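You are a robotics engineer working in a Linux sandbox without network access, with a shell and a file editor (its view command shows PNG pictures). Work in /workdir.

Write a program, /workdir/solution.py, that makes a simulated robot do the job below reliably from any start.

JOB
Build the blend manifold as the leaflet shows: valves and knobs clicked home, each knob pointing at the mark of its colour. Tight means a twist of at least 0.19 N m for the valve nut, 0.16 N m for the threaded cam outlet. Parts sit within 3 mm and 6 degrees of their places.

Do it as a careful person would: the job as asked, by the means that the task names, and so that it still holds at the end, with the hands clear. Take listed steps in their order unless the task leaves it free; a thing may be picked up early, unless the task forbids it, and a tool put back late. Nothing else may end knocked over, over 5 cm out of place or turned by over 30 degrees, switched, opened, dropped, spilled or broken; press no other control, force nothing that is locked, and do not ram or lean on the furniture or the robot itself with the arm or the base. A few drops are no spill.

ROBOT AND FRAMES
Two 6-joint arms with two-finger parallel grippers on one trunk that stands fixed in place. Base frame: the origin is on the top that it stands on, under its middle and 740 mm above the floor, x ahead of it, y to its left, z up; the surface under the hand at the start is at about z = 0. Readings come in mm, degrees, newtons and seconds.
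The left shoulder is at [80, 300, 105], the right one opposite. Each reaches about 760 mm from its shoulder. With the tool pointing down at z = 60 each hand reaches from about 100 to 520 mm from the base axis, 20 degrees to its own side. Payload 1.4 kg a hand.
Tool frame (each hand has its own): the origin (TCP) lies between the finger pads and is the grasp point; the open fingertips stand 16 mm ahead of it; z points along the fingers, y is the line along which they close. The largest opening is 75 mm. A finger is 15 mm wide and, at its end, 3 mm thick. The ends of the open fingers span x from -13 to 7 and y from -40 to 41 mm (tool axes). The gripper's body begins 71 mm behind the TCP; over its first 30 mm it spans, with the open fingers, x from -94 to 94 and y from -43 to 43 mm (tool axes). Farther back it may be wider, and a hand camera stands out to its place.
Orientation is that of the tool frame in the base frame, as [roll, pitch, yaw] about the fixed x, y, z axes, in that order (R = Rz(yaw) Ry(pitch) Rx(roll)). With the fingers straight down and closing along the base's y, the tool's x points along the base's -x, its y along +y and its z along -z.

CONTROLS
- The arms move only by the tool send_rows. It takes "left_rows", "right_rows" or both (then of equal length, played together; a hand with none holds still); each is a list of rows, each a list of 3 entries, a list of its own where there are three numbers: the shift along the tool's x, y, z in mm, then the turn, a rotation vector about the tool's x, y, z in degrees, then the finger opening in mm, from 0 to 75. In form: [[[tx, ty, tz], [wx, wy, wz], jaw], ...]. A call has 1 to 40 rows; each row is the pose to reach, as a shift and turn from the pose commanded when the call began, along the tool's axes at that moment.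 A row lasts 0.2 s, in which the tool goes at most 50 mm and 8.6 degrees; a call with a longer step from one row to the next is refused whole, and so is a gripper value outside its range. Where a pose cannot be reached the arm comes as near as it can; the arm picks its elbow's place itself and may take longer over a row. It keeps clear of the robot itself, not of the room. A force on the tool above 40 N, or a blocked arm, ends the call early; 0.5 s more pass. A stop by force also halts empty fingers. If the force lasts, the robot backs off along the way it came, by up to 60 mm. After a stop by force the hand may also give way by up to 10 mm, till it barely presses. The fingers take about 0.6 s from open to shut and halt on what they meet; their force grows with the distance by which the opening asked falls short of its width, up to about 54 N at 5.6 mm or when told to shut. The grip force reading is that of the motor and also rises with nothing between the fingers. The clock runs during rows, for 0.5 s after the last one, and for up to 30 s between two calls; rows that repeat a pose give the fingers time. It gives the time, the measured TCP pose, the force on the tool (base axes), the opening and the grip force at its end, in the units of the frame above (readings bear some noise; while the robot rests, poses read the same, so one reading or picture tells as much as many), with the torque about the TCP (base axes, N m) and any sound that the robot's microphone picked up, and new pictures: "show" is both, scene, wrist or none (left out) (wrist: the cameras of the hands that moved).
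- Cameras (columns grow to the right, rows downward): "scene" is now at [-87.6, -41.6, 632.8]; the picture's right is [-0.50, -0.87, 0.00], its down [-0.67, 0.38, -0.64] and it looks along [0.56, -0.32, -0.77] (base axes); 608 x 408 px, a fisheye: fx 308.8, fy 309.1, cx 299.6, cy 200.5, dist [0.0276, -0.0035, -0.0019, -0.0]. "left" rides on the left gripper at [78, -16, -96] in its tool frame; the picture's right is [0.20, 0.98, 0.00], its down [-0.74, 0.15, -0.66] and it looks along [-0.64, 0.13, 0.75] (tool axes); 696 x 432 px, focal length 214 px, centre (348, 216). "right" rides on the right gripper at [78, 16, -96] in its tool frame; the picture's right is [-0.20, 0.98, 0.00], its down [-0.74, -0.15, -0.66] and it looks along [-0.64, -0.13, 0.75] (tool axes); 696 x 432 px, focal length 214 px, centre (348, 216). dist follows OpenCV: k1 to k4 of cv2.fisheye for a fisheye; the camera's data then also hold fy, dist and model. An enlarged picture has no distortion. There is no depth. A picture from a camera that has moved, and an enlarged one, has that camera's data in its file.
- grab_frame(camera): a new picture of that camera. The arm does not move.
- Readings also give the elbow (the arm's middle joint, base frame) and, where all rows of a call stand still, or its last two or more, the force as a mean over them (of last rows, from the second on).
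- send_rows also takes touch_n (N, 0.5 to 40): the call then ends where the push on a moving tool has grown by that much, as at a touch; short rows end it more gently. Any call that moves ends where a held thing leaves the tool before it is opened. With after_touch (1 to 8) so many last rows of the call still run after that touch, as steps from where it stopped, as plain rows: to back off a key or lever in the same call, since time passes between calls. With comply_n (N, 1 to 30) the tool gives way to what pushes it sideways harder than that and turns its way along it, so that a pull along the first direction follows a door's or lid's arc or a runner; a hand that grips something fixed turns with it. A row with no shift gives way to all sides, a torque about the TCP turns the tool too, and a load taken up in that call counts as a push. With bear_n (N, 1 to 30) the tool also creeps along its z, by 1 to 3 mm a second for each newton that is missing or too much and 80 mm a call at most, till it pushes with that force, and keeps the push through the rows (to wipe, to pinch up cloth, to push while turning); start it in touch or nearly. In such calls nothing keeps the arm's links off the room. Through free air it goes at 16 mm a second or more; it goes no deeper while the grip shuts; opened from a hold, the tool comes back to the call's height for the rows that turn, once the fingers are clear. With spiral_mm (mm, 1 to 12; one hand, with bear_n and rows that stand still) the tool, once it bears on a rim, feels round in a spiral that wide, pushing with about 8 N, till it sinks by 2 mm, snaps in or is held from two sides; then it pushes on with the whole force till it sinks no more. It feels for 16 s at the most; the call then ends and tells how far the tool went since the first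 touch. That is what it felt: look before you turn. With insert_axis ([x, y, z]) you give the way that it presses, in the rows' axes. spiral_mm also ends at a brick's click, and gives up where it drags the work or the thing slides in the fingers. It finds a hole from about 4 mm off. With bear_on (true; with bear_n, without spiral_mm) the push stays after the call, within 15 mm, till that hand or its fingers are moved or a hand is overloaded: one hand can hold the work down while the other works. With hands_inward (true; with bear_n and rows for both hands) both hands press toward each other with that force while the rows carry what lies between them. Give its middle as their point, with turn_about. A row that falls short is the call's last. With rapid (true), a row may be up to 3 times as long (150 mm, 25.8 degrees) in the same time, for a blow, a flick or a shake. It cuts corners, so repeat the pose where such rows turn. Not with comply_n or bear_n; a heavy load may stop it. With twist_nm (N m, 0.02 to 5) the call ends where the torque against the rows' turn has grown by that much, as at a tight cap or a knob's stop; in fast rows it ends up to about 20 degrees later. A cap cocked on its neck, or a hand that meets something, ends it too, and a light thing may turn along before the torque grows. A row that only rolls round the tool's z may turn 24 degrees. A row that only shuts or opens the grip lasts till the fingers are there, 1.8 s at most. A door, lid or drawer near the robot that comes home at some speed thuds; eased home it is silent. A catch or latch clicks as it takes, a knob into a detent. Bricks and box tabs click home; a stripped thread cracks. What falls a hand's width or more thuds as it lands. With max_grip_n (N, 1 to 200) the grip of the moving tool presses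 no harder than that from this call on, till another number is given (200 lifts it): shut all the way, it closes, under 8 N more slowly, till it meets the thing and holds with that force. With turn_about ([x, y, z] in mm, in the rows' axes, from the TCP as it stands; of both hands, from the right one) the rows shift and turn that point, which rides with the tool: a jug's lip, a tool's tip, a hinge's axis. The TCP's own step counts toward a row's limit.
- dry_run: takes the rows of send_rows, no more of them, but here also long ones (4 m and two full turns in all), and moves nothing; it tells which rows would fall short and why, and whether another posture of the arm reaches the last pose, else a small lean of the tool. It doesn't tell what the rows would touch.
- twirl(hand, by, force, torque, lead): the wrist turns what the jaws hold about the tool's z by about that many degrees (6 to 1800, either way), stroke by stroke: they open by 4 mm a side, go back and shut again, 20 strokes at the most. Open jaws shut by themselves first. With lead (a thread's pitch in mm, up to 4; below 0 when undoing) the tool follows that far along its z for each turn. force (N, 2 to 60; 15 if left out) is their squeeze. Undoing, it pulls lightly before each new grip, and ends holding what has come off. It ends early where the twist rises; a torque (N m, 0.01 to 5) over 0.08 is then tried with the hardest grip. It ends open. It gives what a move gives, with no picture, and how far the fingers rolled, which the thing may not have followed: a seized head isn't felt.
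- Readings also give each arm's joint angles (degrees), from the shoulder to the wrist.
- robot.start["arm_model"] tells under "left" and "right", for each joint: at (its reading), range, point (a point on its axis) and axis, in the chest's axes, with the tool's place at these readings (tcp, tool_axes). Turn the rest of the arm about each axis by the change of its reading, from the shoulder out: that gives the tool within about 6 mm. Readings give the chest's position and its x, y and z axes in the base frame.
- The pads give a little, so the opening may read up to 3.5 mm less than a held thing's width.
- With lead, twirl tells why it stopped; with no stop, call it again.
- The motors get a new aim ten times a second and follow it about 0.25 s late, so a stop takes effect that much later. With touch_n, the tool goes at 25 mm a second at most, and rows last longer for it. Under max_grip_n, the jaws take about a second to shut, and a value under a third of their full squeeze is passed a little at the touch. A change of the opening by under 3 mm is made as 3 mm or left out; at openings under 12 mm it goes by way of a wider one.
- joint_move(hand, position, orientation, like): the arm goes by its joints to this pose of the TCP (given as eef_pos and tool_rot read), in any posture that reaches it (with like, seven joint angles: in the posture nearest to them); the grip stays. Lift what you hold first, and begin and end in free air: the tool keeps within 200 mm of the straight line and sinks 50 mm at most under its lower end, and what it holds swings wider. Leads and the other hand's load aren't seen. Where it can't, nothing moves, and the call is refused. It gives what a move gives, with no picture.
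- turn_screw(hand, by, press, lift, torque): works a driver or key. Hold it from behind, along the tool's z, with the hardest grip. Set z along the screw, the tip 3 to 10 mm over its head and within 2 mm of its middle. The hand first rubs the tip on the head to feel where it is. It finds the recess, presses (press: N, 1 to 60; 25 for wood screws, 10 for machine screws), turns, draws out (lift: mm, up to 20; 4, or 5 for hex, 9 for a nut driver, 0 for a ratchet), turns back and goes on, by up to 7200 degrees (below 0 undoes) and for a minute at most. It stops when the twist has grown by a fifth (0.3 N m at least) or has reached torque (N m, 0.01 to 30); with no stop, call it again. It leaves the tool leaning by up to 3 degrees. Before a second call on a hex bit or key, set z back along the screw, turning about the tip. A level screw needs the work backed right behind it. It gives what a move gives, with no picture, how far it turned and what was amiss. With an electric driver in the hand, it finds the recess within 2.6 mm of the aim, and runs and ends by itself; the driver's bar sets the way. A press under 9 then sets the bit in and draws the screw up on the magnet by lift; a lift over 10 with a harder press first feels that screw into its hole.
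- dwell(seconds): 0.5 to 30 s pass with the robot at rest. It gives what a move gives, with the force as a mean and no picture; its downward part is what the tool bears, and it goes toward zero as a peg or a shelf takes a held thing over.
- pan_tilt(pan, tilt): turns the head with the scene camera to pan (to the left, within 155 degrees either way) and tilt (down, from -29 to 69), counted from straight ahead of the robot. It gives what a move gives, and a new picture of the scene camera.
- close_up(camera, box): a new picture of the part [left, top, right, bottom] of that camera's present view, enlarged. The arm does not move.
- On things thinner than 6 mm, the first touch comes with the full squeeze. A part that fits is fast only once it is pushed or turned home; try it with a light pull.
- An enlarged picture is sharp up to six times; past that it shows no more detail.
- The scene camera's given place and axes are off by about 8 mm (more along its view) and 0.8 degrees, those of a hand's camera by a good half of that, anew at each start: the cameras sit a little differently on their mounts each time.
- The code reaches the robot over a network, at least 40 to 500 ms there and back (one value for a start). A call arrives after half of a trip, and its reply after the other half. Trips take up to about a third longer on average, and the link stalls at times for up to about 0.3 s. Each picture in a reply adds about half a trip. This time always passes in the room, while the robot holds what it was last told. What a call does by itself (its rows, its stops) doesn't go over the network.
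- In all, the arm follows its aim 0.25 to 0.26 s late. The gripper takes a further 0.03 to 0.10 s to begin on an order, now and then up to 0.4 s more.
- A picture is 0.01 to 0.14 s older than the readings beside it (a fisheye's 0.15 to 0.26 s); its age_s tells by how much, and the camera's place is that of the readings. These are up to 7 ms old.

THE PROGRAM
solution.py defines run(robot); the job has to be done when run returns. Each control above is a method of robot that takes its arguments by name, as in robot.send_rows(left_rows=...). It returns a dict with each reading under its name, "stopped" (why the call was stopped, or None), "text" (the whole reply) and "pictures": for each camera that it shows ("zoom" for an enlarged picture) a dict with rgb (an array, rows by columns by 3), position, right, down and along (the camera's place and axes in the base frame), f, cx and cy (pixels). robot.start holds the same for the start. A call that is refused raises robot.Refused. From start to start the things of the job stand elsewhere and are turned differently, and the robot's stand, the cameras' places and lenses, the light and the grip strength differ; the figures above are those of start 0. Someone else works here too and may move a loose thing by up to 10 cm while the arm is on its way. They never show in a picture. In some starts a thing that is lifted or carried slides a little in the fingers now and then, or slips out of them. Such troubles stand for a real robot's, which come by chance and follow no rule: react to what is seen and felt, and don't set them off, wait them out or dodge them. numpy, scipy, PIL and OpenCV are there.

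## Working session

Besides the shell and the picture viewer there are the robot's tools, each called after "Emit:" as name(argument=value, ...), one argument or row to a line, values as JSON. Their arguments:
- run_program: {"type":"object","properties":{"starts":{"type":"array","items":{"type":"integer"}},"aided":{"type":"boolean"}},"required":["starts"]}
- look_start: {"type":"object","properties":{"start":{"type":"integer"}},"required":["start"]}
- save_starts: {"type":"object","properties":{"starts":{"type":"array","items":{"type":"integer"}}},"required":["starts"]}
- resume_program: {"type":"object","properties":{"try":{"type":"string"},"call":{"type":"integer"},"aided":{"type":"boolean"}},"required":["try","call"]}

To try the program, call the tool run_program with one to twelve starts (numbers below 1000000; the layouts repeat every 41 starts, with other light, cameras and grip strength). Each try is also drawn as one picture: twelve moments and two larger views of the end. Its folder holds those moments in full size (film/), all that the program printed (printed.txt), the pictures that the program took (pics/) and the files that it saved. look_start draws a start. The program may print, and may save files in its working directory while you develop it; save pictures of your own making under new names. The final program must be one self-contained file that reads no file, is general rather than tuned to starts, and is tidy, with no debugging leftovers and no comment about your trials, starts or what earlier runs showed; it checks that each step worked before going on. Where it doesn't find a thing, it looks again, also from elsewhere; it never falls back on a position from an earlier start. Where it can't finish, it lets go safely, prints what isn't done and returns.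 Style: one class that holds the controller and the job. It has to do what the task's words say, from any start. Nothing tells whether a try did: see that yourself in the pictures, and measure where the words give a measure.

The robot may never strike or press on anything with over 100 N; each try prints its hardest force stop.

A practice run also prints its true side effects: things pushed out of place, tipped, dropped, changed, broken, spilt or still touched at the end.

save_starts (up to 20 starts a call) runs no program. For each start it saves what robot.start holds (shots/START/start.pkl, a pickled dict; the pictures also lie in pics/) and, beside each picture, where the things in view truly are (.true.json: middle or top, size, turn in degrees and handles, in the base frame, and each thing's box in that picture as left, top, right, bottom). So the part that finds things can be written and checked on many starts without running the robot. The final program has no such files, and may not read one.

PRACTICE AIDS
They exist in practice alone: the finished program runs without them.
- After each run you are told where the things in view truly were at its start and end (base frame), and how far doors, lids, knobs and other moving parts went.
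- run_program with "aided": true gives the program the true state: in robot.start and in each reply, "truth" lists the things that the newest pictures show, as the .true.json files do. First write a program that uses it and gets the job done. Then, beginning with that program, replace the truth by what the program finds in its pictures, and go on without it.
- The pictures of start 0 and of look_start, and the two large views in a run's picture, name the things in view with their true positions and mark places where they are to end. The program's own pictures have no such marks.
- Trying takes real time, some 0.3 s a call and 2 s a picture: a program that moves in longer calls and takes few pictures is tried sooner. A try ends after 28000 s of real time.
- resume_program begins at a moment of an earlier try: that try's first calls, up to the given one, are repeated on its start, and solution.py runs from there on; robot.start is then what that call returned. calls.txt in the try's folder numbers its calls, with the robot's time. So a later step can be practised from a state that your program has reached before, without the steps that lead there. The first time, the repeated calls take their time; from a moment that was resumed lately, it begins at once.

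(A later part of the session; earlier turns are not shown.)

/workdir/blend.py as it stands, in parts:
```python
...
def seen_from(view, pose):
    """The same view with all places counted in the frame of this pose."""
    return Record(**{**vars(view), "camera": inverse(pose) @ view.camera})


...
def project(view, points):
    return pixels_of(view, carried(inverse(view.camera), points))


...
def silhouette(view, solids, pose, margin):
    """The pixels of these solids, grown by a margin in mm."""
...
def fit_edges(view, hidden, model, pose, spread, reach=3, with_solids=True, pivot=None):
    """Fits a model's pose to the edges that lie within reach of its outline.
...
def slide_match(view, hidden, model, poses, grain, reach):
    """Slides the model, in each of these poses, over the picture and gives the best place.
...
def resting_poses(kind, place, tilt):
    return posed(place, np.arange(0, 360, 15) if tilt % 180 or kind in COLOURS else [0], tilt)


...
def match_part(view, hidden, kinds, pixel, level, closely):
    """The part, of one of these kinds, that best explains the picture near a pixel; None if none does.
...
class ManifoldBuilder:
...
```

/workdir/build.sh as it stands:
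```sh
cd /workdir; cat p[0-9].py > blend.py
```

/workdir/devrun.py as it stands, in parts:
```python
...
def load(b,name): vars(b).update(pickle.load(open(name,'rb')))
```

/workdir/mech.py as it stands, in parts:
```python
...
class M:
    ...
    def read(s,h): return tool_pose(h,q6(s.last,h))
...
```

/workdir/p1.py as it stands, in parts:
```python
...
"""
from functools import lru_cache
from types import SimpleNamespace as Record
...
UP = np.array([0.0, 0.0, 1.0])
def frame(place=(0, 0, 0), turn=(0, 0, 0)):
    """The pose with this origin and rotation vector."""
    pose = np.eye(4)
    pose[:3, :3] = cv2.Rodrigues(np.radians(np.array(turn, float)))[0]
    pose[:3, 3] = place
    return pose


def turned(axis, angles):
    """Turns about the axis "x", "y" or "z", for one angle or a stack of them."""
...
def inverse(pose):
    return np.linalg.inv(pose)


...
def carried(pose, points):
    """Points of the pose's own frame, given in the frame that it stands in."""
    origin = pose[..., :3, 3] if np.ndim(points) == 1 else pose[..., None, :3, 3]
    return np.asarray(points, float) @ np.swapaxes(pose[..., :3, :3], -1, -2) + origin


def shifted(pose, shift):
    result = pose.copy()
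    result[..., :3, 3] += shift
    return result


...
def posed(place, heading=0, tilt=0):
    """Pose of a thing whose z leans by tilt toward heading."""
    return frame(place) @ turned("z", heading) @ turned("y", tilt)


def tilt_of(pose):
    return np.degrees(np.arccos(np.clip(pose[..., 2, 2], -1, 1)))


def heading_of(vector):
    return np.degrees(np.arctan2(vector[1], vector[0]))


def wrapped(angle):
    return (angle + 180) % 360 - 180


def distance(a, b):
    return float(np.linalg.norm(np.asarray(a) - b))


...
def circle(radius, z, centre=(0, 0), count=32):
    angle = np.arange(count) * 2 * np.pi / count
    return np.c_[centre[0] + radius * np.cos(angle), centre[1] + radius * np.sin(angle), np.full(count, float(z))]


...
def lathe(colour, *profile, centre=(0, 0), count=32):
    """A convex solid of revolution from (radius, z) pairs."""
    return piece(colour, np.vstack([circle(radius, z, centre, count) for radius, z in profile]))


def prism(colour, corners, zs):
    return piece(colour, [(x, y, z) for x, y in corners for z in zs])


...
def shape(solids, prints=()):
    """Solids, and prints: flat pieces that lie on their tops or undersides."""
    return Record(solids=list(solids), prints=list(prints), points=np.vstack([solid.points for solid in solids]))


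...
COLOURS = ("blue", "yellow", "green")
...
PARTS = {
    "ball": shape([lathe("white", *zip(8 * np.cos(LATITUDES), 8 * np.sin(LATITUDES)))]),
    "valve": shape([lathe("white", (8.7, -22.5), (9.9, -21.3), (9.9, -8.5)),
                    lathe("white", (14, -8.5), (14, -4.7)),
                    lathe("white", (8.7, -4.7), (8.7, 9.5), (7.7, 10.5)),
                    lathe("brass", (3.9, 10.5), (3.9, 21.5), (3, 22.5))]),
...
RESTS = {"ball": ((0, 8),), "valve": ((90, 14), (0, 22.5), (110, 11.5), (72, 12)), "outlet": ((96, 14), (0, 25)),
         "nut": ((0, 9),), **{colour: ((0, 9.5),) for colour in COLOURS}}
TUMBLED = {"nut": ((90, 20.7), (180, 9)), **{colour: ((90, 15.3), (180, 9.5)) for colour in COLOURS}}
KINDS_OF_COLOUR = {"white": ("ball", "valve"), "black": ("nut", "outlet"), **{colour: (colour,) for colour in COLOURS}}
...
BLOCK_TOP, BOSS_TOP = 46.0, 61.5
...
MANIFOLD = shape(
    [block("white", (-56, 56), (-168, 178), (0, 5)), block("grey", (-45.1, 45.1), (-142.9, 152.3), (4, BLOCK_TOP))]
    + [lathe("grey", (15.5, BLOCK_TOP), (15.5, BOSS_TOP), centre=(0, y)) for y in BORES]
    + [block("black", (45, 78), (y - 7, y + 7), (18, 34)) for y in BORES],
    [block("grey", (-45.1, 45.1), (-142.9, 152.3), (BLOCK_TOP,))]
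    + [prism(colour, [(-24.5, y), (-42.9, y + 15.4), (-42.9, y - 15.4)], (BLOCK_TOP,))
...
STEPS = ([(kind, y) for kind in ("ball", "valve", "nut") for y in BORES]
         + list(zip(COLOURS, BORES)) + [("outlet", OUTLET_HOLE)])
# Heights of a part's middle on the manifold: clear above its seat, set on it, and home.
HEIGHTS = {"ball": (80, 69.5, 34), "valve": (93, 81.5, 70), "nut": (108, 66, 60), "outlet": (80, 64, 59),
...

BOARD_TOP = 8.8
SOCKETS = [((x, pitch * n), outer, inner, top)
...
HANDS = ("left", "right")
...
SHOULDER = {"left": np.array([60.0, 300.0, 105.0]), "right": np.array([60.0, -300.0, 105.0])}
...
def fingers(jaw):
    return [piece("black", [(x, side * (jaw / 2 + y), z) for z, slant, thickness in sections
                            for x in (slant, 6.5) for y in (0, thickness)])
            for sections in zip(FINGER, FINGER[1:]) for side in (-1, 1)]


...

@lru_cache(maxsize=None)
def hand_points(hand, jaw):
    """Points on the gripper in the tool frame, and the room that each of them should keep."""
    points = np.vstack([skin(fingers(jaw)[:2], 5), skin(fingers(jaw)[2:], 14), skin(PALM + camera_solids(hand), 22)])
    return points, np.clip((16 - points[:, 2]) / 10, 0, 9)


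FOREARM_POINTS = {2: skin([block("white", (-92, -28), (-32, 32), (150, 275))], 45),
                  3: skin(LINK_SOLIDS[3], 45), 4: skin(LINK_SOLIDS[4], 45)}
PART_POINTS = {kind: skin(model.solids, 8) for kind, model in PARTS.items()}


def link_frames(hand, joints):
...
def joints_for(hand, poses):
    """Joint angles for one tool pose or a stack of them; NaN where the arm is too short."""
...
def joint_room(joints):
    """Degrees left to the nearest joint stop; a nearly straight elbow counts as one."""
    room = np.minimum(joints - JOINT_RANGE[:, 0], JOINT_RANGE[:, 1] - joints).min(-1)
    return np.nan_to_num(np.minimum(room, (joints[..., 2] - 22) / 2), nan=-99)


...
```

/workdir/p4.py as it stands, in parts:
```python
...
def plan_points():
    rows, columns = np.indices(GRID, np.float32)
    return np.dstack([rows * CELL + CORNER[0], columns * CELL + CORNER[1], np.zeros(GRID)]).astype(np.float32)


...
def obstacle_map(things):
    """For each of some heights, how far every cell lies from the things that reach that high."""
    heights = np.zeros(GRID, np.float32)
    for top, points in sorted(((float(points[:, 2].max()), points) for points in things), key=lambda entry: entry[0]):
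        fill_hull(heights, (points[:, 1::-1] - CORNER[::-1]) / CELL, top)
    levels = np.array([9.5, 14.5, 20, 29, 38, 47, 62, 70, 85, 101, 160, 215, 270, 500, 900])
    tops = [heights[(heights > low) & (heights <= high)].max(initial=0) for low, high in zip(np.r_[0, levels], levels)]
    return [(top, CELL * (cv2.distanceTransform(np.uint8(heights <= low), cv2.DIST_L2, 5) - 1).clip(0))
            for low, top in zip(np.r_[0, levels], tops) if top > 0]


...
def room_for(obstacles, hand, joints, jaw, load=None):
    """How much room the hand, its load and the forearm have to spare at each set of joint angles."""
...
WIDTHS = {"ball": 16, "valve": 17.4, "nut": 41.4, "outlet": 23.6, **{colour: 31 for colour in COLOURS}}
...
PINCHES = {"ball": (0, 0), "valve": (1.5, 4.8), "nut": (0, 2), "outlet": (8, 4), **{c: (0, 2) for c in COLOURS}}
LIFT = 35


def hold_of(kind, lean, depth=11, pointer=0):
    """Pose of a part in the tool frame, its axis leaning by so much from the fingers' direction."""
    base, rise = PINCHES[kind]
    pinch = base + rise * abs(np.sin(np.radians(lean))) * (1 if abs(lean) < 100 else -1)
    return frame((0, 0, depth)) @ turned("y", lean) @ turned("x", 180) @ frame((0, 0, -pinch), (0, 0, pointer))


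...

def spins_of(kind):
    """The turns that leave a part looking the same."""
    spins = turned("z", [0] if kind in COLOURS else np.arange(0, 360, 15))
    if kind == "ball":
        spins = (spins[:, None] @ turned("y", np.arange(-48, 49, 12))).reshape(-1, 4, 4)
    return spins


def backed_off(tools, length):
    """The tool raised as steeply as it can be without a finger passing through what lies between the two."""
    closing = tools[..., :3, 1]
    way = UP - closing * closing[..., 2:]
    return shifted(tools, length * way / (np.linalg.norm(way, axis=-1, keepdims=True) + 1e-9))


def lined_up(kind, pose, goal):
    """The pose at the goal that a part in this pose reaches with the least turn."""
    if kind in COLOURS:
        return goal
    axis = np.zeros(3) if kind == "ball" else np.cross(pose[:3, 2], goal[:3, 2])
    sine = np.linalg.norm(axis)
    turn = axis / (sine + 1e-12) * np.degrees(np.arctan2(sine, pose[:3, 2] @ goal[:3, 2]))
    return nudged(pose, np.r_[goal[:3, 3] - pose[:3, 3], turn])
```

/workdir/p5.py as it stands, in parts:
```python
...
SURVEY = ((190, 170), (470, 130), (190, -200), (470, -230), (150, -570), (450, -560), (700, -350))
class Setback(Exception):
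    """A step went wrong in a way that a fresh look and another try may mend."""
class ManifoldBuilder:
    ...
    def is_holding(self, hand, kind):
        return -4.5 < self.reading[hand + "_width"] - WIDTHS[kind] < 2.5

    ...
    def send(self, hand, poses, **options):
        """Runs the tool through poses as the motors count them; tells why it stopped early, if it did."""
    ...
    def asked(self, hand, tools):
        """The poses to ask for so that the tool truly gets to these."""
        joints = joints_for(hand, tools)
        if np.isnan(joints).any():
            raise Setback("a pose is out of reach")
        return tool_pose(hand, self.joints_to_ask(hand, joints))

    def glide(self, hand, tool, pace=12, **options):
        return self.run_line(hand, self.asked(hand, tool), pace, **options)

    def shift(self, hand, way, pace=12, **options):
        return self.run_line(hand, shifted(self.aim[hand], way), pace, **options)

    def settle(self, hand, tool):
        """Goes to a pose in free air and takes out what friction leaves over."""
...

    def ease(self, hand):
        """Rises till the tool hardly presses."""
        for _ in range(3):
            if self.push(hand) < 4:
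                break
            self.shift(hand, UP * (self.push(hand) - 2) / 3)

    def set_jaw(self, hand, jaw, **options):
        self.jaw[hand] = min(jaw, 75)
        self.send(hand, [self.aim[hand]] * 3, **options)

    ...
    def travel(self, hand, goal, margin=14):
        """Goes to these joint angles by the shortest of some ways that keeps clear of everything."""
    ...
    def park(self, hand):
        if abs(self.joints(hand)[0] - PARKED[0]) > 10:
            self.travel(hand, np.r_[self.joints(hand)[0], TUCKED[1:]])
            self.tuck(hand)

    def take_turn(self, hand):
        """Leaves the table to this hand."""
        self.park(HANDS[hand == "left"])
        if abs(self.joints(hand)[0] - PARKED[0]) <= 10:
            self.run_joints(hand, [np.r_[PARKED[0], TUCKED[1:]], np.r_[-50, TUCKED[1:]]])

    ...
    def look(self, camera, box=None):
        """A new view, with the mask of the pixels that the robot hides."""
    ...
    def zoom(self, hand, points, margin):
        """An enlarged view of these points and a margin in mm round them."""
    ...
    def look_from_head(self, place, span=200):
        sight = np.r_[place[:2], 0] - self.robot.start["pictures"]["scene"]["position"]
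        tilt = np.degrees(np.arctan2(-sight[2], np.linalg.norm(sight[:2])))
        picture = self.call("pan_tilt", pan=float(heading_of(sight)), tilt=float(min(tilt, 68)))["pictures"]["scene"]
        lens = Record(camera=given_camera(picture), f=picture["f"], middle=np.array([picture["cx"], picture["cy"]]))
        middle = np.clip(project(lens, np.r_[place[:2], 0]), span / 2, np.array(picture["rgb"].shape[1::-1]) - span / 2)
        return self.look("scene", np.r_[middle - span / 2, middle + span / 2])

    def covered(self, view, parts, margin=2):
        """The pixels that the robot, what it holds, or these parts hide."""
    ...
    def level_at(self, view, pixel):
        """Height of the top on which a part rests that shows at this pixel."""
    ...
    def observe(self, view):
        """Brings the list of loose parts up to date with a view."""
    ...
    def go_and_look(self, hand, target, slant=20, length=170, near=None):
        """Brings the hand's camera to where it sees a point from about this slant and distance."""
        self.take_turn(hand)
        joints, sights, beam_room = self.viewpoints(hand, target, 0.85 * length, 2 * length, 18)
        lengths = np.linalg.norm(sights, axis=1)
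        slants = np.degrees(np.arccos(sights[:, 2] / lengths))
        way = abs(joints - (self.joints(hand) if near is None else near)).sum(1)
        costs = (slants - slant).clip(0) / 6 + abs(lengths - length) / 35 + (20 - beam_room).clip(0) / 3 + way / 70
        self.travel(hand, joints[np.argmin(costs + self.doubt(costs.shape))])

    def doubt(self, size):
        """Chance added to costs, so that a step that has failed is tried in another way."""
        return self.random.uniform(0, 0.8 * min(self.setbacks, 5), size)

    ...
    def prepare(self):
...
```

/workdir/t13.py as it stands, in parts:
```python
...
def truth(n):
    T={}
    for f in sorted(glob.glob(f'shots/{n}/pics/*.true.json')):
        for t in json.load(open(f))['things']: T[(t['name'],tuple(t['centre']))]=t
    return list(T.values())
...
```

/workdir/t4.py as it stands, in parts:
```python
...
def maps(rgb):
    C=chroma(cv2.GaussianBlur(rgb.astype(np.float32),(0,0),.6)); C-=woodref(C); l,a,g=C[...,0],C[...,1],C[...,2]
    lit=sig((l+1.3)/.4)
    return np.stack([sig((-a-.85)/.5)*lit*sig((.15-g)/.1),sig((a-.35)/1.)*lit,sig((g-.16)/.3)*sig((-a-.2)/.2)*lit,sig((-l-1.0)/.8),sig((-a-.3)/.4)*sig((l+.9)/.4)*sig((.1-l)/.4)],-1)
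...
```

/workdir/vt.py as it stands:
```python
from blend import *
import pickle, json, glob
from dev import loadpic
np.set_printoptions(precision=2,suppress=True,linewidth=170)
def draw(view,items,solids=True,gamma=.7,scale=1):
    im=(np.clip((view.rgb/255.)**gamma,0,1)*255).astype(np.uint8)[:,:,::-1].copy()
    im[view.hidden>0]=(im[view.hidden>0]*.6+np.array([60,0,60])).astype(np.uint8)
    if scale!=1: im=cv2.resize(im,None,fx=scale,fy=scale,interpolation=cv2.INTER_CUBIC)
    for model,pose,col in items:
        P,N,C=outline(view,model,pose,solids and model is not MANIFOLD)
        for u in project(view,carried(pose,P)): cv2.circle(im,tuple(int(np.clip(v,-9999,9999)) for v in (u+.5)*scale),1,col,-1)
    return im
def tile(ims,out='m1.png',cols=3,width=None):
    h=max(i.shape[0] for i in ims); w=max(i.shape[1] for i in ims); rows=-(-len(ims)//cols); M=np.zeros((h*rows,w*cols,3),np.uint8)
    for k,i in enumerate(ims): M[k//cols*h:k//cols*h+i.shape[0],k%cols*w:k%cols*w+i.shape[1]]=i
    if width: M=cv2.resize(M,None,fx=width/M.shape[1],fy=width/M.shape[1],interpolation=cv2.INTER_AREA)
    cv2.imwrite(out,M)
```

```bash
cd /workdir && python - <<'E'
s=open('p4.py').read()
a=s.index("@lru_cache(maxsize=None)\ndef holds_of"); b=s.index("def spins_of")
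s=s[:a]+'''@lru_cache(maxsize=None)
def holds_of(kind, is_tumbled):
    """All holds worth trying, and what speaks against each."""
    leans = [0] if kind == "ball" else range(-180, 180, 15) if is_tumbled else range(-70, 71, 10)
    depths = (11, 13, 16) if kind == "ball" else (11, 13)
    pointers = (-30, -15, 0, 15, 30, 150, 180, 210) if kind in COLOURS else (0,)
    choices = [(lean, depth, pointer) for lean in leans for depth in depths for pointer in pointers]
    costs = [0.2 * (depth - 11) ** 2 + abs(np.sin(np.radians(pointer))) + (abs(pointer) > 90) for _, depth, pointer in choices]
    return np.array([hold_of(kind, *choice) for choice in choices]), np.array(costs)


'''+s[b:]
a=s.index("def lined_up")
s=s[:a]+'''def grips_at(obstacles, hand, kind, pose, holds, lift=LIFT):
    """For each hold of a part in this pose: the best tool pose, how wide to open there, and what speaks against it."""
    tools = pose @ spins_of(kind) @ inverse(holds)[:, None]
    joints, tilts = joints_for(hand, tools), 180 - tilt_of(tools)
    reach = np.minimum(joint_room(joints), joint_room(joints_for(hand, backed_off(tools, lift))))
    slopes = np.degrees(np.arcsin(abs(tools[..., 2, 1]).clip(0, 1)))
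    costs = (14 - reach).clip(0) / 5 + (tilts / 35) ** 2 + slopes / 8
    costs[(reach < 3) | (slopes > 35) | (tilts > 80)] = np.inf
    jaws = np.full(costs.shape, WIDTHS[kind])
    for gap, allowance in ((0, -1), (4.5, -1), (9, 1.5)):
        keep = np.isfinite(costs)
        room = room_for(obstacles, hand, joints[keep], WIDTHS[kind] + 2 * gap)
        costs[keep] += np.where(room > allowance, (3 - room).clip(0) / 3, np.inf if allowance < 0 else 1.5)
        jaws[keep] = np.where(room > allowance, WIDTHS[kind] + 2 * gap, jaws[keep])
    best = np.arange(len(holds)), np.argmin(costs, axis=1)
    return Record(tools=tools[best], jaws=jaws[best], costs=costs[best])


'''+s[a:]
open('p4.py','w').write(s)

s=open('p5.py').read()
s=s.replace("(slants - slant).clip(0) / 6","abs(slants - slant) / 6")
s=s.replace('''    def ease(self, hand):''','''    def approach(self, hand, tool, force=4):
        """Goes slowly toward a pose until the tool meets something. Friction can feign a touch, so it tries on."""
        for _ in range(5):
            before = self.tool(hand)[:3, 3]
            if not self.glide(hand, tool, 2, touch_n=force) or distance(before, self.tool(hand)[:3, 3]) < 1:
                break

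    def ease(self, hand):''')
open('p5.py','w').write(s)
E
cat > p6.py <<'E'

    # ------------------------------------------------------------ planning

    def seat(self, y, height):
        return self.manifold @ posed((0, y, height), 180)

    def stages(self, obstacles, kind, is_tumbled):
        """Some poses in which a part could be set down on a free spot of the table."""
        points, room = plan_points()[::5, ::5].reshape(-1, 3), obstacles[0][1][::5, ::5].ravel()
        edges = ConvexHull(self.table.points[:, :2]).equations
        room = np.minimum(room, -(points[:, :2] @ edges[:, :2].T + edges[:, 2]).max(1) - 50)
        reaches = np.array([np.linalg.norm((points - SHOULDER[hand])[:, :2], axis=1) for hand in HANDS])
        spots = []
        for reach in (reaches.max(0), *reaches, reaches.max(0), *reaches, reaches.max(0)):
            merits = room.clip(0, 100) - (abs(reach - 330) - 80).clip(0) + self.random.uniform(0, 15, len(room))
            merits[(room < 40) | (points[:, 0] < 110)] -= 1000
            spots.append(points[np.argmax(merits)])
            room = np.minimum(room, np.linalg.norm(points - spots[-1], axis=1) / 2 + 25)
        rests = STAGING_RESTS.get(kind, RESTS[kind]) + (TUMBLED[kind][:1] if is_tumbled else ())
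        return [pose for spot in spots for tilt, height in rests
                for pose in resting_poses(kind, spot + height * UP, tilt)[::3]]

    def plan(self, part, y):
        """The first move of the best way to a seat: hand, hold and goal. It may stop twice for a new hold."""
        def costs_at(pose, lift=LIFT):
            return np.concatenate([grips_at(obstacles, hand, kind, pose, holds, lift).costs for hand in HANDS])

        kind, obstacles = part.kind, self.obstacles(without=part)
        is_tumbled = kind in TUMBLED and tilt_of(part.pose) > 45
        holds, drawbacks = holds_of(kind, is_tumbled)
        drawbacks = np.tile(drawbacks, 2) + self.doubt(2 * len(holds))
        heights = HEIGHTS[kind]
        first, last = costs_at(part.pose) + drawbacks, 2 * costs_at(self.seat(y, heights.low), heights.look - heights.low)
        routes = [(first + last, None)]
        if first.min() + last.min() + STOP_COST < routes[0][0].min():
            stages = self.stages(obstacles, kind, is_tumbled)
            middle = np.array([costs_at(stage) for stage in stages])
            onward = (middle + drawbacks + last).min(1) + STOP_COST
            onward = np.minimum(onward, ((middle[:, None] + middle + drawbacks).min(2) + onward).min(1) + STOP_COST)
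            routes += [(first + costs + rest + distance(stage[:3, 3], part.pose[:3, 3]) / 400, stage)
                       for stage, costs, rest in zip(stages, middle, onward)]
        costs, stage = min(routes, key=lambda route: route[0].min())
        best = np.argmin(costs if np.isfinite(costs.min()) else first)
        return Record(part=part, hand=HANDS[best // len(holds)], hold=holds[best % len(holds)], stage=stage, cost=costs[best])

    def best_grip(self, hand, kind, pose, hold, lift=LIFT, without=None):
        grips = grips_at(self.obstacles(without), hand, kind, pose, hold[None], lift)
        if not np.isfinite(grips.costs[0]):
            raise Setback(f"there is no room to hold the {kind} that way")
        return grips.tools[0], grips.jaws[0]

    def nearest_hand(self, place):
        return min(HANDS, key=lambda hand: distance(place, SHOULDER[hand]))

    # ------------------------------------------------------------ finding parts

    def lookouts(self):
        """Places for the hands' cameras to search: first those that the scene camera cannot see."""
        places = [carried(self.manifold, (100, y, 0)) for y in (100, -100)]
        places += [(x, y * side, 0) for side in (-1, 1) for x, y in ((120, 430), (190, 330))]
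        places += [(x, y * side, 0) for side in (-1, 1) for x, y in ((200, 120), (420, 150), (450, 450), (250, 650))]
        return np.array(places + [carried(self.manifold, (-110, 0, 0))], float)

    def candidates(self, kind):
        """The loose parts of a kind; if none is known, it looks again from the head and then with the hands."""
        def known():
            return [part for part in self.loose if part.kind == kind]

        if not known():
            for hand in HANDS:
                self.park(hand)
            for place in SURVEY:
                self.observe(self.look_from_head(place))
        for place in self.lookouts():
            if known():
                break
            hand = self.nearest_hand(place)
            with suppress(Setback):
                self.go_and_look(hand, place, 15, 250)
                self.observe(self.look(hand))
        if not known():
            raise Setback(f"no {kind} is to be seen")
        return known()

    def inspect(self, part, hand):
        """Measures a part from close by, and takes note of what lies round it; None if it is gone."""
        self.go_and_look(hand, part.pose[:3, 3])
        self.observe(self.look(hand))
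        place = part.pose[:3, 3]
        nearest = min(self.loose, key=lambda other: distance(other.pose[:3, 3], place), default=None)
        if nearest is not None and distance(nearest.pose[:3, 3], place) < 18:
            place = nearest.pose[:3, 3]
            self.loose = [other for other in self.loose if other is not nearest]
        view = self.zoom(hand, place[None], 48)
        kinds, pixel = KINDS_OF_COLOUR[PARTS[part.kind].solids[0].colour], project(view, place)
        found = match_part(view, self.covered(view, self.loose + self.seated), kinds, pixel, self.level_at(view, pixel), True)
        if found is not None:
            self.loose.append(found)
        return found if found is not None and found.kind == part.kind else None

    def find_seat(self, hand, y):
        """A view of a seat, and the manifold's pose as the hand now reckons it."""
        view = self.zoom(hand, carried(self.seat(y, BLOCK_TOP), circle(80, 0)), 0)
        parts = self.seated + [part for part in self.loose if part.pose[2, 3] > BLOCK_TOP]
        hidden = self.covered(view, parts) | silhouette(view, MANIFOLD.solids[2:5], self.manifold, 1) & ~silhouette(
            view, MANIFOLD.prints[4:7], self.manifold, 3)
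        fit = fit_edges(view, hidden, MANIFOLD, self.manifold, (3, 3, 2, 0.4, 0.4, 0.6), 6, False, self.seat(y, BLOCK_TOP)[:3, 3])
        return view, fit.pose if fit.support > 0.45 else self.manifold

    def examine(self, kind, y):
        """The part of this kind that is seen on a seat, with its pose in the manifold's frame; None if there is none."""
        heights = HEIGHTS[kind]
        place = self.seat(y, max(heights.home, BOSS_TOP))[:3, 3]
        hand = self.nearest_hand(place)
        self.go_and_look(hand, place, 0 if kind == "ball" else 38)
        view, manifold = self.find_seat(hand, y)
        view = seen_from(self.zoom(hand, place[None], 40), manifold)
        if kind == "ball":
            top = silhouette(view, [lathe("any", (3.5, heights.home + 7))], frame((0, y, 0)), 0)
            rim = silhouette(view, MANIFOLD.prints[:1], np.eye(4), 0) & (view.maps["grey"] > 0.6)
            ratio = np.median(view.rgb[top]) / np.median(view.rgb[rim])
            self.note = ratio
            return Record(kind=kind, pose=posed((0, y, heights.home))) if ratio > 0.35 else None
        model = PARTS[kind]
        model = shape(model.solids[1:]) if kind in ("valve", "outlet") else model
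        turns = np.arange(0, 360, 10) if kind in COLOURS else [180]
        fits = []
        for height in (heights.home, heights.set_on, heights.set_on + 6):
            match = slide_match(view, view.hidden, model, posed((0, y, height), turns), 1.25, 2)
            if match.likeness > 0.55:
                fits.append(fit_edges(view, view.hidden, model, match.pose, (0.6, 0.6, 4, 1, 1, 8)))
        best = max(fits, key=lambda fit: fit.support, default=None)
        return Record(kind=kind, pose=best.pose) if best is not None and best.support > 0.4 else None

    # ------------------------------------------------------------ picking and placing

    def shut_on(self, hand, kind):
        self.set_jaw(hand, 0, max_grip_n=20 if kind == "ball" else 200)
        if not self.is_holding(hand, kind):
            raise Setback(f"the fingers did not shut on the {kind}")

    def pick(self, part, hand, hold):
        kind = part.kind
        tool, jaw = self.best_grip(hand, kind, part.pose, hold, without=part)
        self.take_turn(hand)
        self.jaw[hand] = jaw
        self.travel(hand, joints_for(hand, backed_off(tool, LIFT)))
        view = self.zoom(hand, carried(part.pose, PART_POINTS[kind]), 15)
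        others = [other for other in self.loose if other is not part]
        fit = fit_edges(view, self.covered(view, others), PARTS[kind], part.pose, (2, 2, 0.8, 0.5, 0.5, 2), 4)
        if fit.support < 0.3:
            raise Setback(f"the {kind} is no longer where it was")
        tool = shifted(tool, (fit.pose - part.pose)[:3, 3])
        self.opening = jaw
        self.settle(hand, backed_off(tool, 16))
        self.approach(hand, tool)
        self.ease(hand)
        if distance(tool[:3, 3], self.tool(hand)[:3, 3]) > 4:
            raise Setback(f"the fingers met something on the way to the {kind}")
        hold = shifted(hold, (0, 0, (tool - self.tool(hand))[:3, 3] @ tool[:3, 2]))
        self.shut_on(hand, kind)
        self.loose, self.held = others, Record(kind=kind, hand=hand, hold=hold, origin=part.pose)
        self.glide(hand, backed_off(tool, LIFT), 8)
        self.check_hold()

    def check_hold(self):
        """Measures how the part lies in the fingers."""
        kind, hand, hold = self.held.kind, self.held.hand, self.held.hold
        view = self.zoom(hand, carried(self.tool(hand) @ hold, PART_POINTS[kind]), 12)
        axes = turned("y", np.degrees(np.arctan2(hold[0, 2], hold[2, 2])))
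        turns = (0.01, 0.01, 0.01) if kind == "ball" else (0.7, 6, 6 if kind in COLOURS else 0.01)
        fit = fit_edges(seen_from(view, self.tool(hand) @ axes), view.hidden, PARTS[kind], inverse(axes) @ hold,
                        (1.5, 0.5, 1.5, *turns), 4)
        if fit.support > 0.4:
            self.held.hold = axes @ fit.pose

    def held_pose(self):
        return self.tool(self.held.hand) @ self.held.hold

    def tool_for(self, goal):
        """The nearest tool pose that has the held part at the goal."""
        return lined_up(self.held.kind, self.held_pose(), goal) @ inverse(self.held.hold)

    def let_go(self, hand, jaw):
        self.ease(hand)
        self.held = None
        self.set_jaw(hand, jaw)
        self.glide(hand, backed_off(self.tool(hand), LIFT))

    def set_down(self, stage):
        kind, hand = self.held.kind, self.held.hand
        tool, jaw = self.best_grip(hand, kind, stage, self.held.hold)
        self.travel(hand, joints_for(hand, backed_off(tool, LIFT)))
        self.check_hold()
        self.glide(hand, self.tool_for(shifted(stage, 12 * UP)))
        self.approach(hand, self.tool_for(shifted(stage, -4 * UP)), 3)
        if self.held_pose()[2, 3] > stage[2, 3] + 6:
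            raise Setback(f"something is in the way of the {kind}")
        self.loose.append(Record(kind=kind, pose=stage, seen=1))
        self.let_go(hand, jaw)

    def insert(self, y):
        """Puts the held part on its seat; a valve or a knob is pressed till it clicks."""
        def goal(height):
            return self.tool_for(manifold @ posed((0, y, height), 180))

        def height_left():
            return (inverse(manifold) @ self.held_pose())[2, 3] - heights.set_on

        kind, hand, heights = self.held.kind, self.held.hand, HEIGHTS[self.held.kind]
        tool, jaw = self.best_grip(hand, kind, self.seat(y, heights.low), self.held.hold, heights.look - heights.low)
        self.travel(hand, joints_for(hand, shifted(tool, (heights.look - heights.low) * UP)))
        self.check_hold()
        manifold = self.find_seat(hand, y)[1]
        self.settle(hand, goal(heights.clear))
        self.clicked = False
        self.approach(hand, goal(heights.set_on - 3 * (kind != "ball")))
        if kind != "ball" and height_left() > 2.5:
            down = -UP @ self.tool(hand)[:3, :3]
            self.send(hand, [self.aim[hand]] * 2, bear_n=8, spiral_mm=4, insert_axis=down.tolist())
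            self.approach(hand, shifted(self.tool(hand), -UP * (height_left() + 3).clip(1)))
        if height_left() > 4:
            raise Setback(f"the {kind} does not go onto its seat")
        for force in (18, 30):
            if kind in CLICKING and not self.clicked:
                self.ease(hand)
                self.shift(hand, -UP * (heights.set_on - heights.home + force), 1.5, touch_n=force)
        self.let_go(hand, jaw)

    def bring(self, kind, y):
        """Brings a part of this kind to a seat, setting it down on the way where it needs a new hold."""
        part = None
        for _ in range(8):
            if part is None:
                part = min(self.candidates(kind), key=self.awkwardness)
            part = self.inspect(part, self.nearest_hand(part.pose[:3, 3]))
            if part is None:
                continue
            move = self.plan(part, y)
            if not np.isfinite(move.cost):
                raise Setback(f"there is no way to take the {kind} to its seat")
            self.pick(part, move.hand, move.hold)
            if move.stage is None:
                return self.insert(y)
            self.set_down(move.stage)
            part = self.loose[-1]
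        raise Setback(f"the {kind} does not get to its seat")

    def awkwardness(self, part):
        obstacles, (holds, drawbacks) = self.obstacles(without=part), holds_of(part.kind, False)
        costs = [grips_at(obstacles, hand, part.kind, part.pose, holds).costs + drawbacks for hand in HANDS]
        return min(np.min(costs), 20) + float(self.doubt(()))

    # ------------------------------------------------------------ screwing

    def plan_stroke(self, part, y):
        """Hand, hold and headings of the longest stroke that turns a part on its seat."""
        obstacles, headings, best = self.obstacles(without=part), np.arange(540, -180, -3), Record(merit=-np.inf)
        for hand in HANDS:
            for lean in (0, -10, 10, -20, 20, -30, 30, -40, 40):
                hold = hold_of(part.kind, lean)
                tools = self.seat(y, HEIGHTS[part.kind].home) @ turned("z", headings) @ inverse(hold)
                joints = joints_for(hand, tools)
                free = np.minimum(joint_room(joints), joint_room(joints_for(hand, backed_off(tools, LIFT)))) > 5
                free[free] = room_for(obstacles, hand, joints[free], WIDTHS[part.kind] + 16) > 1
                stroke = max(np.split(headings, np.flatnonzero(~free)), key=len)[1:]
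                merit = min(len(stroke), 51) - 1.5 * abs(lean) - 3 * (hand != self.nearest_hand(part.pose[:3, 3]))
                if len(stroke) > 10 and merit > best.merit:
                    best = Record(merit=merit, hand=hand, hold=hold, headings=stroke[max(len(stroke) - 51, 0) // 2:][:51])
        if not np.isfinite(best.merit):
            raise Setback(f"there is no room to turn the {part.kind}")
        return best.hand, best.hold, best.headings

    def twist(self, hand):
        return self.reading[hand + "_torque"][2]

    def screw(self, part, y):
        """Screws a part down stroke by stroke, until the twist shows that it is tight."""
        def tools(headings):
            sunk = np.minimum(PITCH * (part.turned + stroke[0] - headings) / 360, heights.set_on - heights.home)
            seats = shifted(posed((0, y, heights.set_on), 180 + headings), -np.multiply.outer(sunk, UP))
            return manifold @ seats @ inverse(hold)

        def heading():
            angle = heading_of((inverse(manifold) @ self.tool(hand) @ hold)[:3, 0]) - 180
            return stroke.mean() + wrapped(angle - stroke.mean())

        kind, heights, manifold = part.kind, HEIGHTS[part.kind], self.manifold
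        hand, hold, stroke = self.plan_stroke(part, y)
        self.take_turn(hand)
        self.jaw[hand] = jaw = WIDTHS[kind] + 16
        self.travel(hand, joints_for(hand, backed_off(tools(stroke[0]), LIFT)))
        manifold = self.find_seat(hand, y)[1]
        self.settle(hand, backed_off(tools(stroke[0]), 16))
        self.approach(hand, tools(stroke[0]))
        running, is_tight = 0.1, False
        while not is_tight:
            if part.turned > THREAD + 500:
                raise Setback(f"the {kind} turns without getting tight")
            self.settle(hand, tools(stroke[0]))
            self.shut_on(hand, kind)
            start = heading()
            is_fast = (np.arange(len(stroke)) > 3) & (part.turned + stroke[0] - stroke < THREAD - 130)
            rows = shifted(tools(stroke[~is_fast | (np.arange(len(stroke)) % 2 == 0)]), -UP * (part.turned < 100))
            if self.send(hand, self.asked(hand, rows), twist_nm=0.15):
                strained = 0
                for angle in np.arange(heading() - 2, stroke[-1] - 4, -2.0)[:25]:
                    self.send(hand, self.asked(hand, tools(np.array([angle] * 2))))
                    strained += self.twist(hand) > running + 0.18
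                    is_tight = self.twist(hand) > running + 0.3 or strained > 8
                    if is_tight:
                        break
            else:
                running = min(self.twist(hand), running + 0.05)
            part.turned += start - heading()
            self.set_jaw(hand, jaw)
            if not is_tight:
                self.send(hand, self.asked(hand, tools(np.r_[np.arange(heading(), stroke[0], 7.5), stroke[0]])))
        self.glide(hand, backed_off(self.tool(hand), LIFT))

    # ------------------------------------------------------------ the job

    def is_home(self, seen):
        aim = abs(wrapped(heading_of(seen.pose[:3, 0]) - 180)) if seen.kind in COLOURS else 0
        return seen.pose[2, 3] < HEIGHTS[seen.kind].home + (1.5 if self.is_unsure else 3) and aim < 10

    def do_step(self, kind, y):
        seen = self.examine(kind, y) if self.setbacks else None
        if seen is None:
            self.bring(kind, y)
            seen = self.examine(kind, y)
        if seen is None:
            raise Setback(f"the {kind} is not on its seat")
        part = Record(kind=kind, pose=self.manifold @ seen.pose, seen=1, turned=0)
        self.seated.append(part)
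        if kind in THREADED:
            self.screw(part, y)
            seen = self.examine(kind, y)
            part.pose = self.manifold @ seen.pose

    def build(self):
        self.prepare()
        for kind, y in STEPS:
            self.do_step(kind, y)
E
python - <<'E'
s=open('/workdir/p1.py').read()
a=s.index("# Heights of a part's middle"); b=s.index("BOARD_TOP =")
s=s[:a]+'''# Heights of a part's middle on the manifold: clear of its seat, set on it, home, and as low as the hand takes it.
HEIGHTS = {kind: Record(look=clear + 25, clear=clear, set_on=set_on, home=home, low=set_on if kind == "ball" else home)
           for kind, (clear, set_on, home) in {"ball": (78, 69.5, 34), "valve": (91, 81.5, 70), "nut": (108, 66, 60),
                                               "outlet": (78, 64, 59), **dict.fromkeys(COLOURS, (109, 90, 88))}.items()}
CLICKING, THREADED = ("valve", *COLOURS), ("nut", "outlet")
PITCH, THREAD = 2.0, 1080

'''+s[b:]
s=s.replace('''TUMBLED = {''','''STAGING_RESTS = {"valve": ((0, 22.5), (72, 12))}
TUMBLED = {''')
s=s.replace("from functools import","from contextlib import suppress\nfrom functools import")
open('/workdir/p1.py','w').write(s)
s=open('/workdir/p4.py').read()
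s=s.replace("LIFT = 35\n","LIFT = 35\nSTOP_COST = 5\n")
open('/workdir/p4.py','w').write(s)
E
sh build.sh; cat t13.py | head -30
```

```text
import json,glob,numpy as np,cv2,pickle
from vt import *
def truth(n):
    T={}
    for f in sorted(glob.glob(f'shots/{n}/pics/*.true.json')):
        for t in json.load(open(f))['things']: T[(t['name'],tuple(t['centre']))]=t
    return list(T.values())
if __name__=='__main__':
  ims=[]
  for n in range(30):
    im=np.full((300,440,3),255,np.uint8); P=lambda x,y:(int(150-y*.36),int(290-x*.36))
    for h in HANDS: cv2.circle(im,P(*SHOULDER[h][:2]),18,(150,150,150),-1); cv2.circle(im,P(*SHOULDER[h][:2]),int(470*.36),(220,220,220),1)
    for t in truth(n):
        c=t['centre']; nm=t['name']
        col={'check ball':(255,0,255),'metering valve':(0,0,255),'valve nut':(0,0,0),'blue knob':(255,0,0),'yellow knob':(0,200,255),'green knob':(0,200,0),'threaded cam outlet':(128,0,128)}.get(nm)
        if col: cv2.circle(im,P(*c[:2]),int(t['size'][0]*.18),col,-1)
        else:
            pts=carried(frame(c,(0,0,t['yaw'])),[(a*t['size'][0]/2,b*t['size'][1]/2,0) for a,b in((1,1),(1,-1),(-1,-1),(-1,1))])
            cv2.polylines(im,[np.array([P(*p[:2]) for p in pts])],True,(100,100,100))
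    cv2.putText(im,str(n),(5,20),0,.7,(0,0,0),2); cv2.rectangle(im,(0,0),(439,299),(0,0,0)); ims.append(im)
  tile(ims,cols=5,width=2000)
```

```bash
cd /workdir && cat > t22.py <<'E'
import sys,time,pickle,glob
from t13 import truth
from devrun import *
S=pickle.load(open(glob.glob('runs/028*/prepared.pkl')[0],'rb'))
K={'check ball':'ball','metering valve':'valve','valve nut':'nut','threaded cam outlet':'outlet','blue knob':'blue','yellow knob':'yellow','green knob':'green'}
def fake(n):
    b=ManifoldBuilder.__new__(ManifoldBuilder); vars(b).update(S); b.loose=[]; b.seated=[]; b.board=None; b.random=np.random.default_rng(n)
    for t in truth(n):
        c=t['centre']
        if t['name']=='leaflet': b.manifold=posed((*c[:2],0),t['yaw']+90)@frame((-281,0,0)); b.leaflet=b.manifold@frame((185,0,0))
        elif 'board' in t['name']: b.board=posed((*c[:2],0),t['yaw']+90)
        elif t['name'] in K:
            k=K[t['name']]; b.loose.append(Record(kind=k,pose=posed(c,t['yaw']-90 if k in COLOURS else t['yaw'],0 if k=='ball' else t['tilt']),seen=1))
    b.table=prism('wood',carried(b.manifold,[(x,y,0) for x in(-420,400) for y in(-750,750)])[:,:2],(0,))
    return b
if __name__=='__main__':
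  for n in map(int,sys.argv[1:]):
    b=fake(n); o=[]; t0=time.time()
    for kind,y in STEPS:
        c=[p for p in b.loose if p.kind==kind]
        if c:
            p=min(c,key=b.awkwardness); s=f'{kind[:3]}{tilt_of(p.pose):.0f}:'
            for i in range(4):
                m=b.plan(p,y); lean=np.degrees(np.arctan2(-m.hold[0,2],-m.hold[2,2]))
                s+=f'{m.hand[0].upper()}{lean:.0f}'+(f'({m.cost:.0f})' if i==0 else '')
                if m.stage is None or not np.isfinite(m.cost): break
                p.pose=m.stage; s+=f'>{tilt_of(p.pose):.0f}>'
            b.loose=[q for q in b.loose if q is not p]; o.append(s)
        part=Record(kind=kind,pose=b.seat(y,HEIGHTS[kind].home)); b.seated.append(part)
        if kind in THREADED:
            try: h,H,st=b.plan_stroke(part,y); o.append('' if len(st)==51 and abs(H[0,2])<.01 else f'[{h[0]} {np.degrees(np.arcsin(-H[0,2])):.0f} {np.ptp(st)}]')
            except Setback: o.append('[NOSTROKE]')
    print(n,b.manifold[:2,3].round(),f'{time.time()-t0:.0f}s',*filter(None,o),flush=True)
E
(python t22.py 0 2 4 6 > a.txt &  python t22.py 15 24 22 5 > b.txt; wait); cat a.txt b.txt
```

```text
0 [ 300. -203.] 10s bal0:L-0(3) val90:L-40(7) val90:R-50(5) val90:R-70(10)>72>R-30 nut0:R10(1) nut0:R10(0) nut0:R10(1) blu0:R10(2) yel0:R-20(2) gre0:R10(0) out96:L-50(11)>0>R-10
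2 [ 350. -146.] 7s bal0:L-0(1) bal0:R-0(1) bal0:R-0(7) val90:L-40(5) val90:R-40(6) val71:R-40(6) nut0:R-20(3) [r 10 150] nut0:R10(1) blu0:R20(1) yel0:R10(1) gre0:R10(0) out96:L-70(inf)
4 [314. -80.] 9s bal0:R-0(1) bal0:L-0(4) bal0:L-0(inf) val90:L60(8) val110:L-70(inf) val90:L-70(inf) nut0:R20(2) nut0:R20(1) nut0:R20(2) blu0:R20(1) yel0:R30(2) gre0:R-0(4) out96:L70(10)
6 [ 357. -138.] 12s bal0:R-0(1) bal0:L-0(inf) val90:L-40(5) val110:L-70(11)>72>R-30 val110:L-70(10)>72>R-30 nut0:R20(1) [r 10 150] nut0:R10(1) nut0:R10(1) blu0:R10(8)>0>R20 yel0:R10(2) gre0:R10(0) out96:R-60(11)
15 [ 474. -211.] 10s bal0:R-0(2) val90:L-70(9)>72>R-30 val110:R-70(11)>72>R-30 val110:L-70(inf) nut0:R10(1) nut0:R20(2) [r 10 150] nut0:R50(8) [r 10 111] yel0:R30(16)>0>R20 gre0:L-70(inf) out96:L-70(inf) [r 30 123]
24 [ 474. -211.] 11s bal0:R-0(2) val90:L60(7) val90:L60(8) val110:L-70(10)>72>R-30 nut0:R10(2) nut0:R20(1) [r 10 150] nut0:R40(5) [r 10 117] blu0:L-70(inf) yel0:L-70(inf) gre0:R40(14)>0>R20 out96:L-70(inf) [r 20 84]
22 [ 317. -304.] 7s bal0:R-0(0) bal0:R-0(9) val90:L60(9) val111:L-70(inf) val110:L-70(inf) nut0:R-20(1) nut0:R10(0) nut0:R-20(3) blu0:R10(1) yel0:R10(1) gre0:R-0(3) out96:R-50(12)
5 [ 302. -202.] 8s bal0:R-0(3) bal0:L-0(inf) val110:L-70(inf) val110:L-70(inf) val90:L-70(inf) nut0:R20(1) nut0:R10(1) nut0:R-20(2) blu0:R-30(9)>0>R10 yel0:L-70(inf) gre0:R10(1) out96:L70(16)
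```

```bash
cd /workdir && cat > t23.py <<'E'
from t22 import *
for n in map(int,sys.argv[1:]):
    b=fake(n)
    for p in b.loose:
        ob=b.obstacles(without=p); holds,dr=holds_of(p.kind,False)
        c=np.array([grips_at(ob,h,p.kind,p.pose,holds).costs for h in HANDS]); e=np.array([grips_at([],h,p.kind,p.pose,holds).costs for h in HANDS])
        ys=[y for k,y in STEPS if k==p.kind]
        if min(b.plan(p,y).cost for y in ys[:1])>19:
            near=sorted((round(distance(p.pose[:3,3],q.pose[:3,3])),q.kind) for q in b.loose if q is not p)[:1]
            print(n,p.kind,P(p.pose),'r',[round(distance(p.pose[:2,3],SHOULDER[h][:2])) for h in HANDS],'first',c.min(1),'free',e.min(1),near,'man',carried(inverse(b.manifold),p.pose[:3,3])[:2],'board',None if b.board is None else carried(inverse(b.board),p.pose[:3,3])[:2],flush=True)
E
(python t23.py 2 4 6 22 > a.txt &  python t23.py 15 24 5 > b.txt; wait); cat a.txt b.txt
```

```text
2 outlet [ 74. 141.  14.] t96 h99 r [160, 441] first [inf inf] free [0.6 inf] [(223, 'ball')] man [-261.   300.8] board [-251.3  -14.6]
4 ball [374. -72.   8.] t0 h135 r [487, 388] first [inf inf] free [0.1 0. ] [(69, 'ball')] man [59.1 11.4] board [   6.2 -231.3]
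4 valve [432. 182.  20.] t110 h34 r [390, 609] first [inf inf] free [inf inf] [(43, 'ball')] man [103.7 268.1] board [41.8 26.7]
4 valve [218.  44.  14.] t90 h-1 r [301, 379] first [inf inf] free [0.8 2. ] [(182, 'valve')] man [-102.8  119.1] board [-159.3 -129.4]
6 ball [378.  56.  17.] t0 h45 r [401, 477] first [inf inf] free [0.  0.1] [(140, 'valve')] man [ 17.6 194.4] board [30.8  0.5]
22 valve [97.  8. 21.] t111 h124 r [294, 310] first [inf inf] free [1.4 inf] [(148, 'valve')] man [-225.5  308.2] board [-35.8  73.3]
22 valve [200. -98.  20.] t110 h-135 r [422, 246] first [inf inf] free [inf 1.3] [(148, 'valve')] man [-120.6  204. ] board [ -7.2 -71.6]
15 valve [238. 145.  11.] t110 h-38 r [236, 479] first [inf inf] free [inf 1.8] [(40, 'valve')] man [135.6 405.4] board [99.3 58.4]
15 valve [373. 131.  12.] t110 h-17 r [356, 533] first [inf inf] free [inf inf] [(72, 'outlet')] man [207.7 290.4] board [183.  -48.5]
15 green [ 690. -294.   10.] t0 h-16 r [866, 630] first [inf inf] free [inf  2.] [(89, 'nut')] man [  67.9 -221. ] board [  97.5 -571.7]
15 outlet [384. 202.  14.] t96 h32 r [338, 597] first [inf inf] free [ 4. inf] [(72, 'valve')] man [270.4 325.5] board [241.7  -7. ]
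24 blue [ 719. -342.   10.] t0 h-109 r [920, 660] first [inf inf] free [inf inf] [(89, 'green')] man [  70.7 -268.6] board [  95.7 -663.8]
24 yellow [ 589. -144.   10.] t0 h101 r [691, 552] first [inf inf] free [inf 1.5] [(193, 'green')] man [126.8 -38.5] board [ 139.8 -431.1]
24 outlet [370.  49.  14.] t96 h36 r [399, 467] first [inf inf] free [2.5 inf] [(61, 'valve')] man [118.6 253.3] board [ 116.3 -140.1]
5 ball [490.  54.   8.] t0 h176 r [495, 557] first [inf inf] free [0.4 1.1] [(28, 'ball')] man [189.8 253.9] board [197.7   7.4]
5 valve [313. 262.  12.] t110 h12 r [256, 616] first [inf inf] free [inf inf] [(235, 'outlet')] man [ 14.7 463.4] board [-12.7 181.5]
5 valve [414.   3.  12.] t110 h-147 r [462, 466] first [inf inf] free [1.3 1.3] [(65, 'ball')] man [113.4 203.5] board [131.7 -56. ]
5 yellow [ 472. -412.   10.] t0 h-75 r [823, 427] first [inf inf] free [inf  0.] [(96, 'green')] man [ 167.7 -212. ] board [ 260.9 -454.6]
5 valve [248. -40.  14.] t90 h-53 r [389, 321] first [inf inf] free [inf 0.3] [(171, 'valve')] man [-53. 162.] board [ -24.3 -127.1]
```

```bash
cd /workdir && python - <<'E'
s=open('p4.py').read()
s=s.replace("(1 if abs(lean) < 100 else -1)","(1 if abs(lean) <= 110 else -1)")
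s=s.replace("""    leans = [0] if kind == "ball" else range(-180, 180, 15) if is_tumbled else range(-70, 71, 10)
""","""    leans = range(-180, 180, 15) if is_tumbled else LEANS.get(kind, range(-60, 61, 10))
""")
s=s.replace("LIFT = 35\n","""LEANS = {"ball": [0], "valve": range(-70, 111, 10), "outlet": range(-70, 111, 10)}
LIFT = 35\n""")
s=s.replace("[9.5, 14.5, 20,","[9.5, 17.3, 20,")
open('p4.py','w').write(s)
E
sh build.sh
```

```text
(no output)
```

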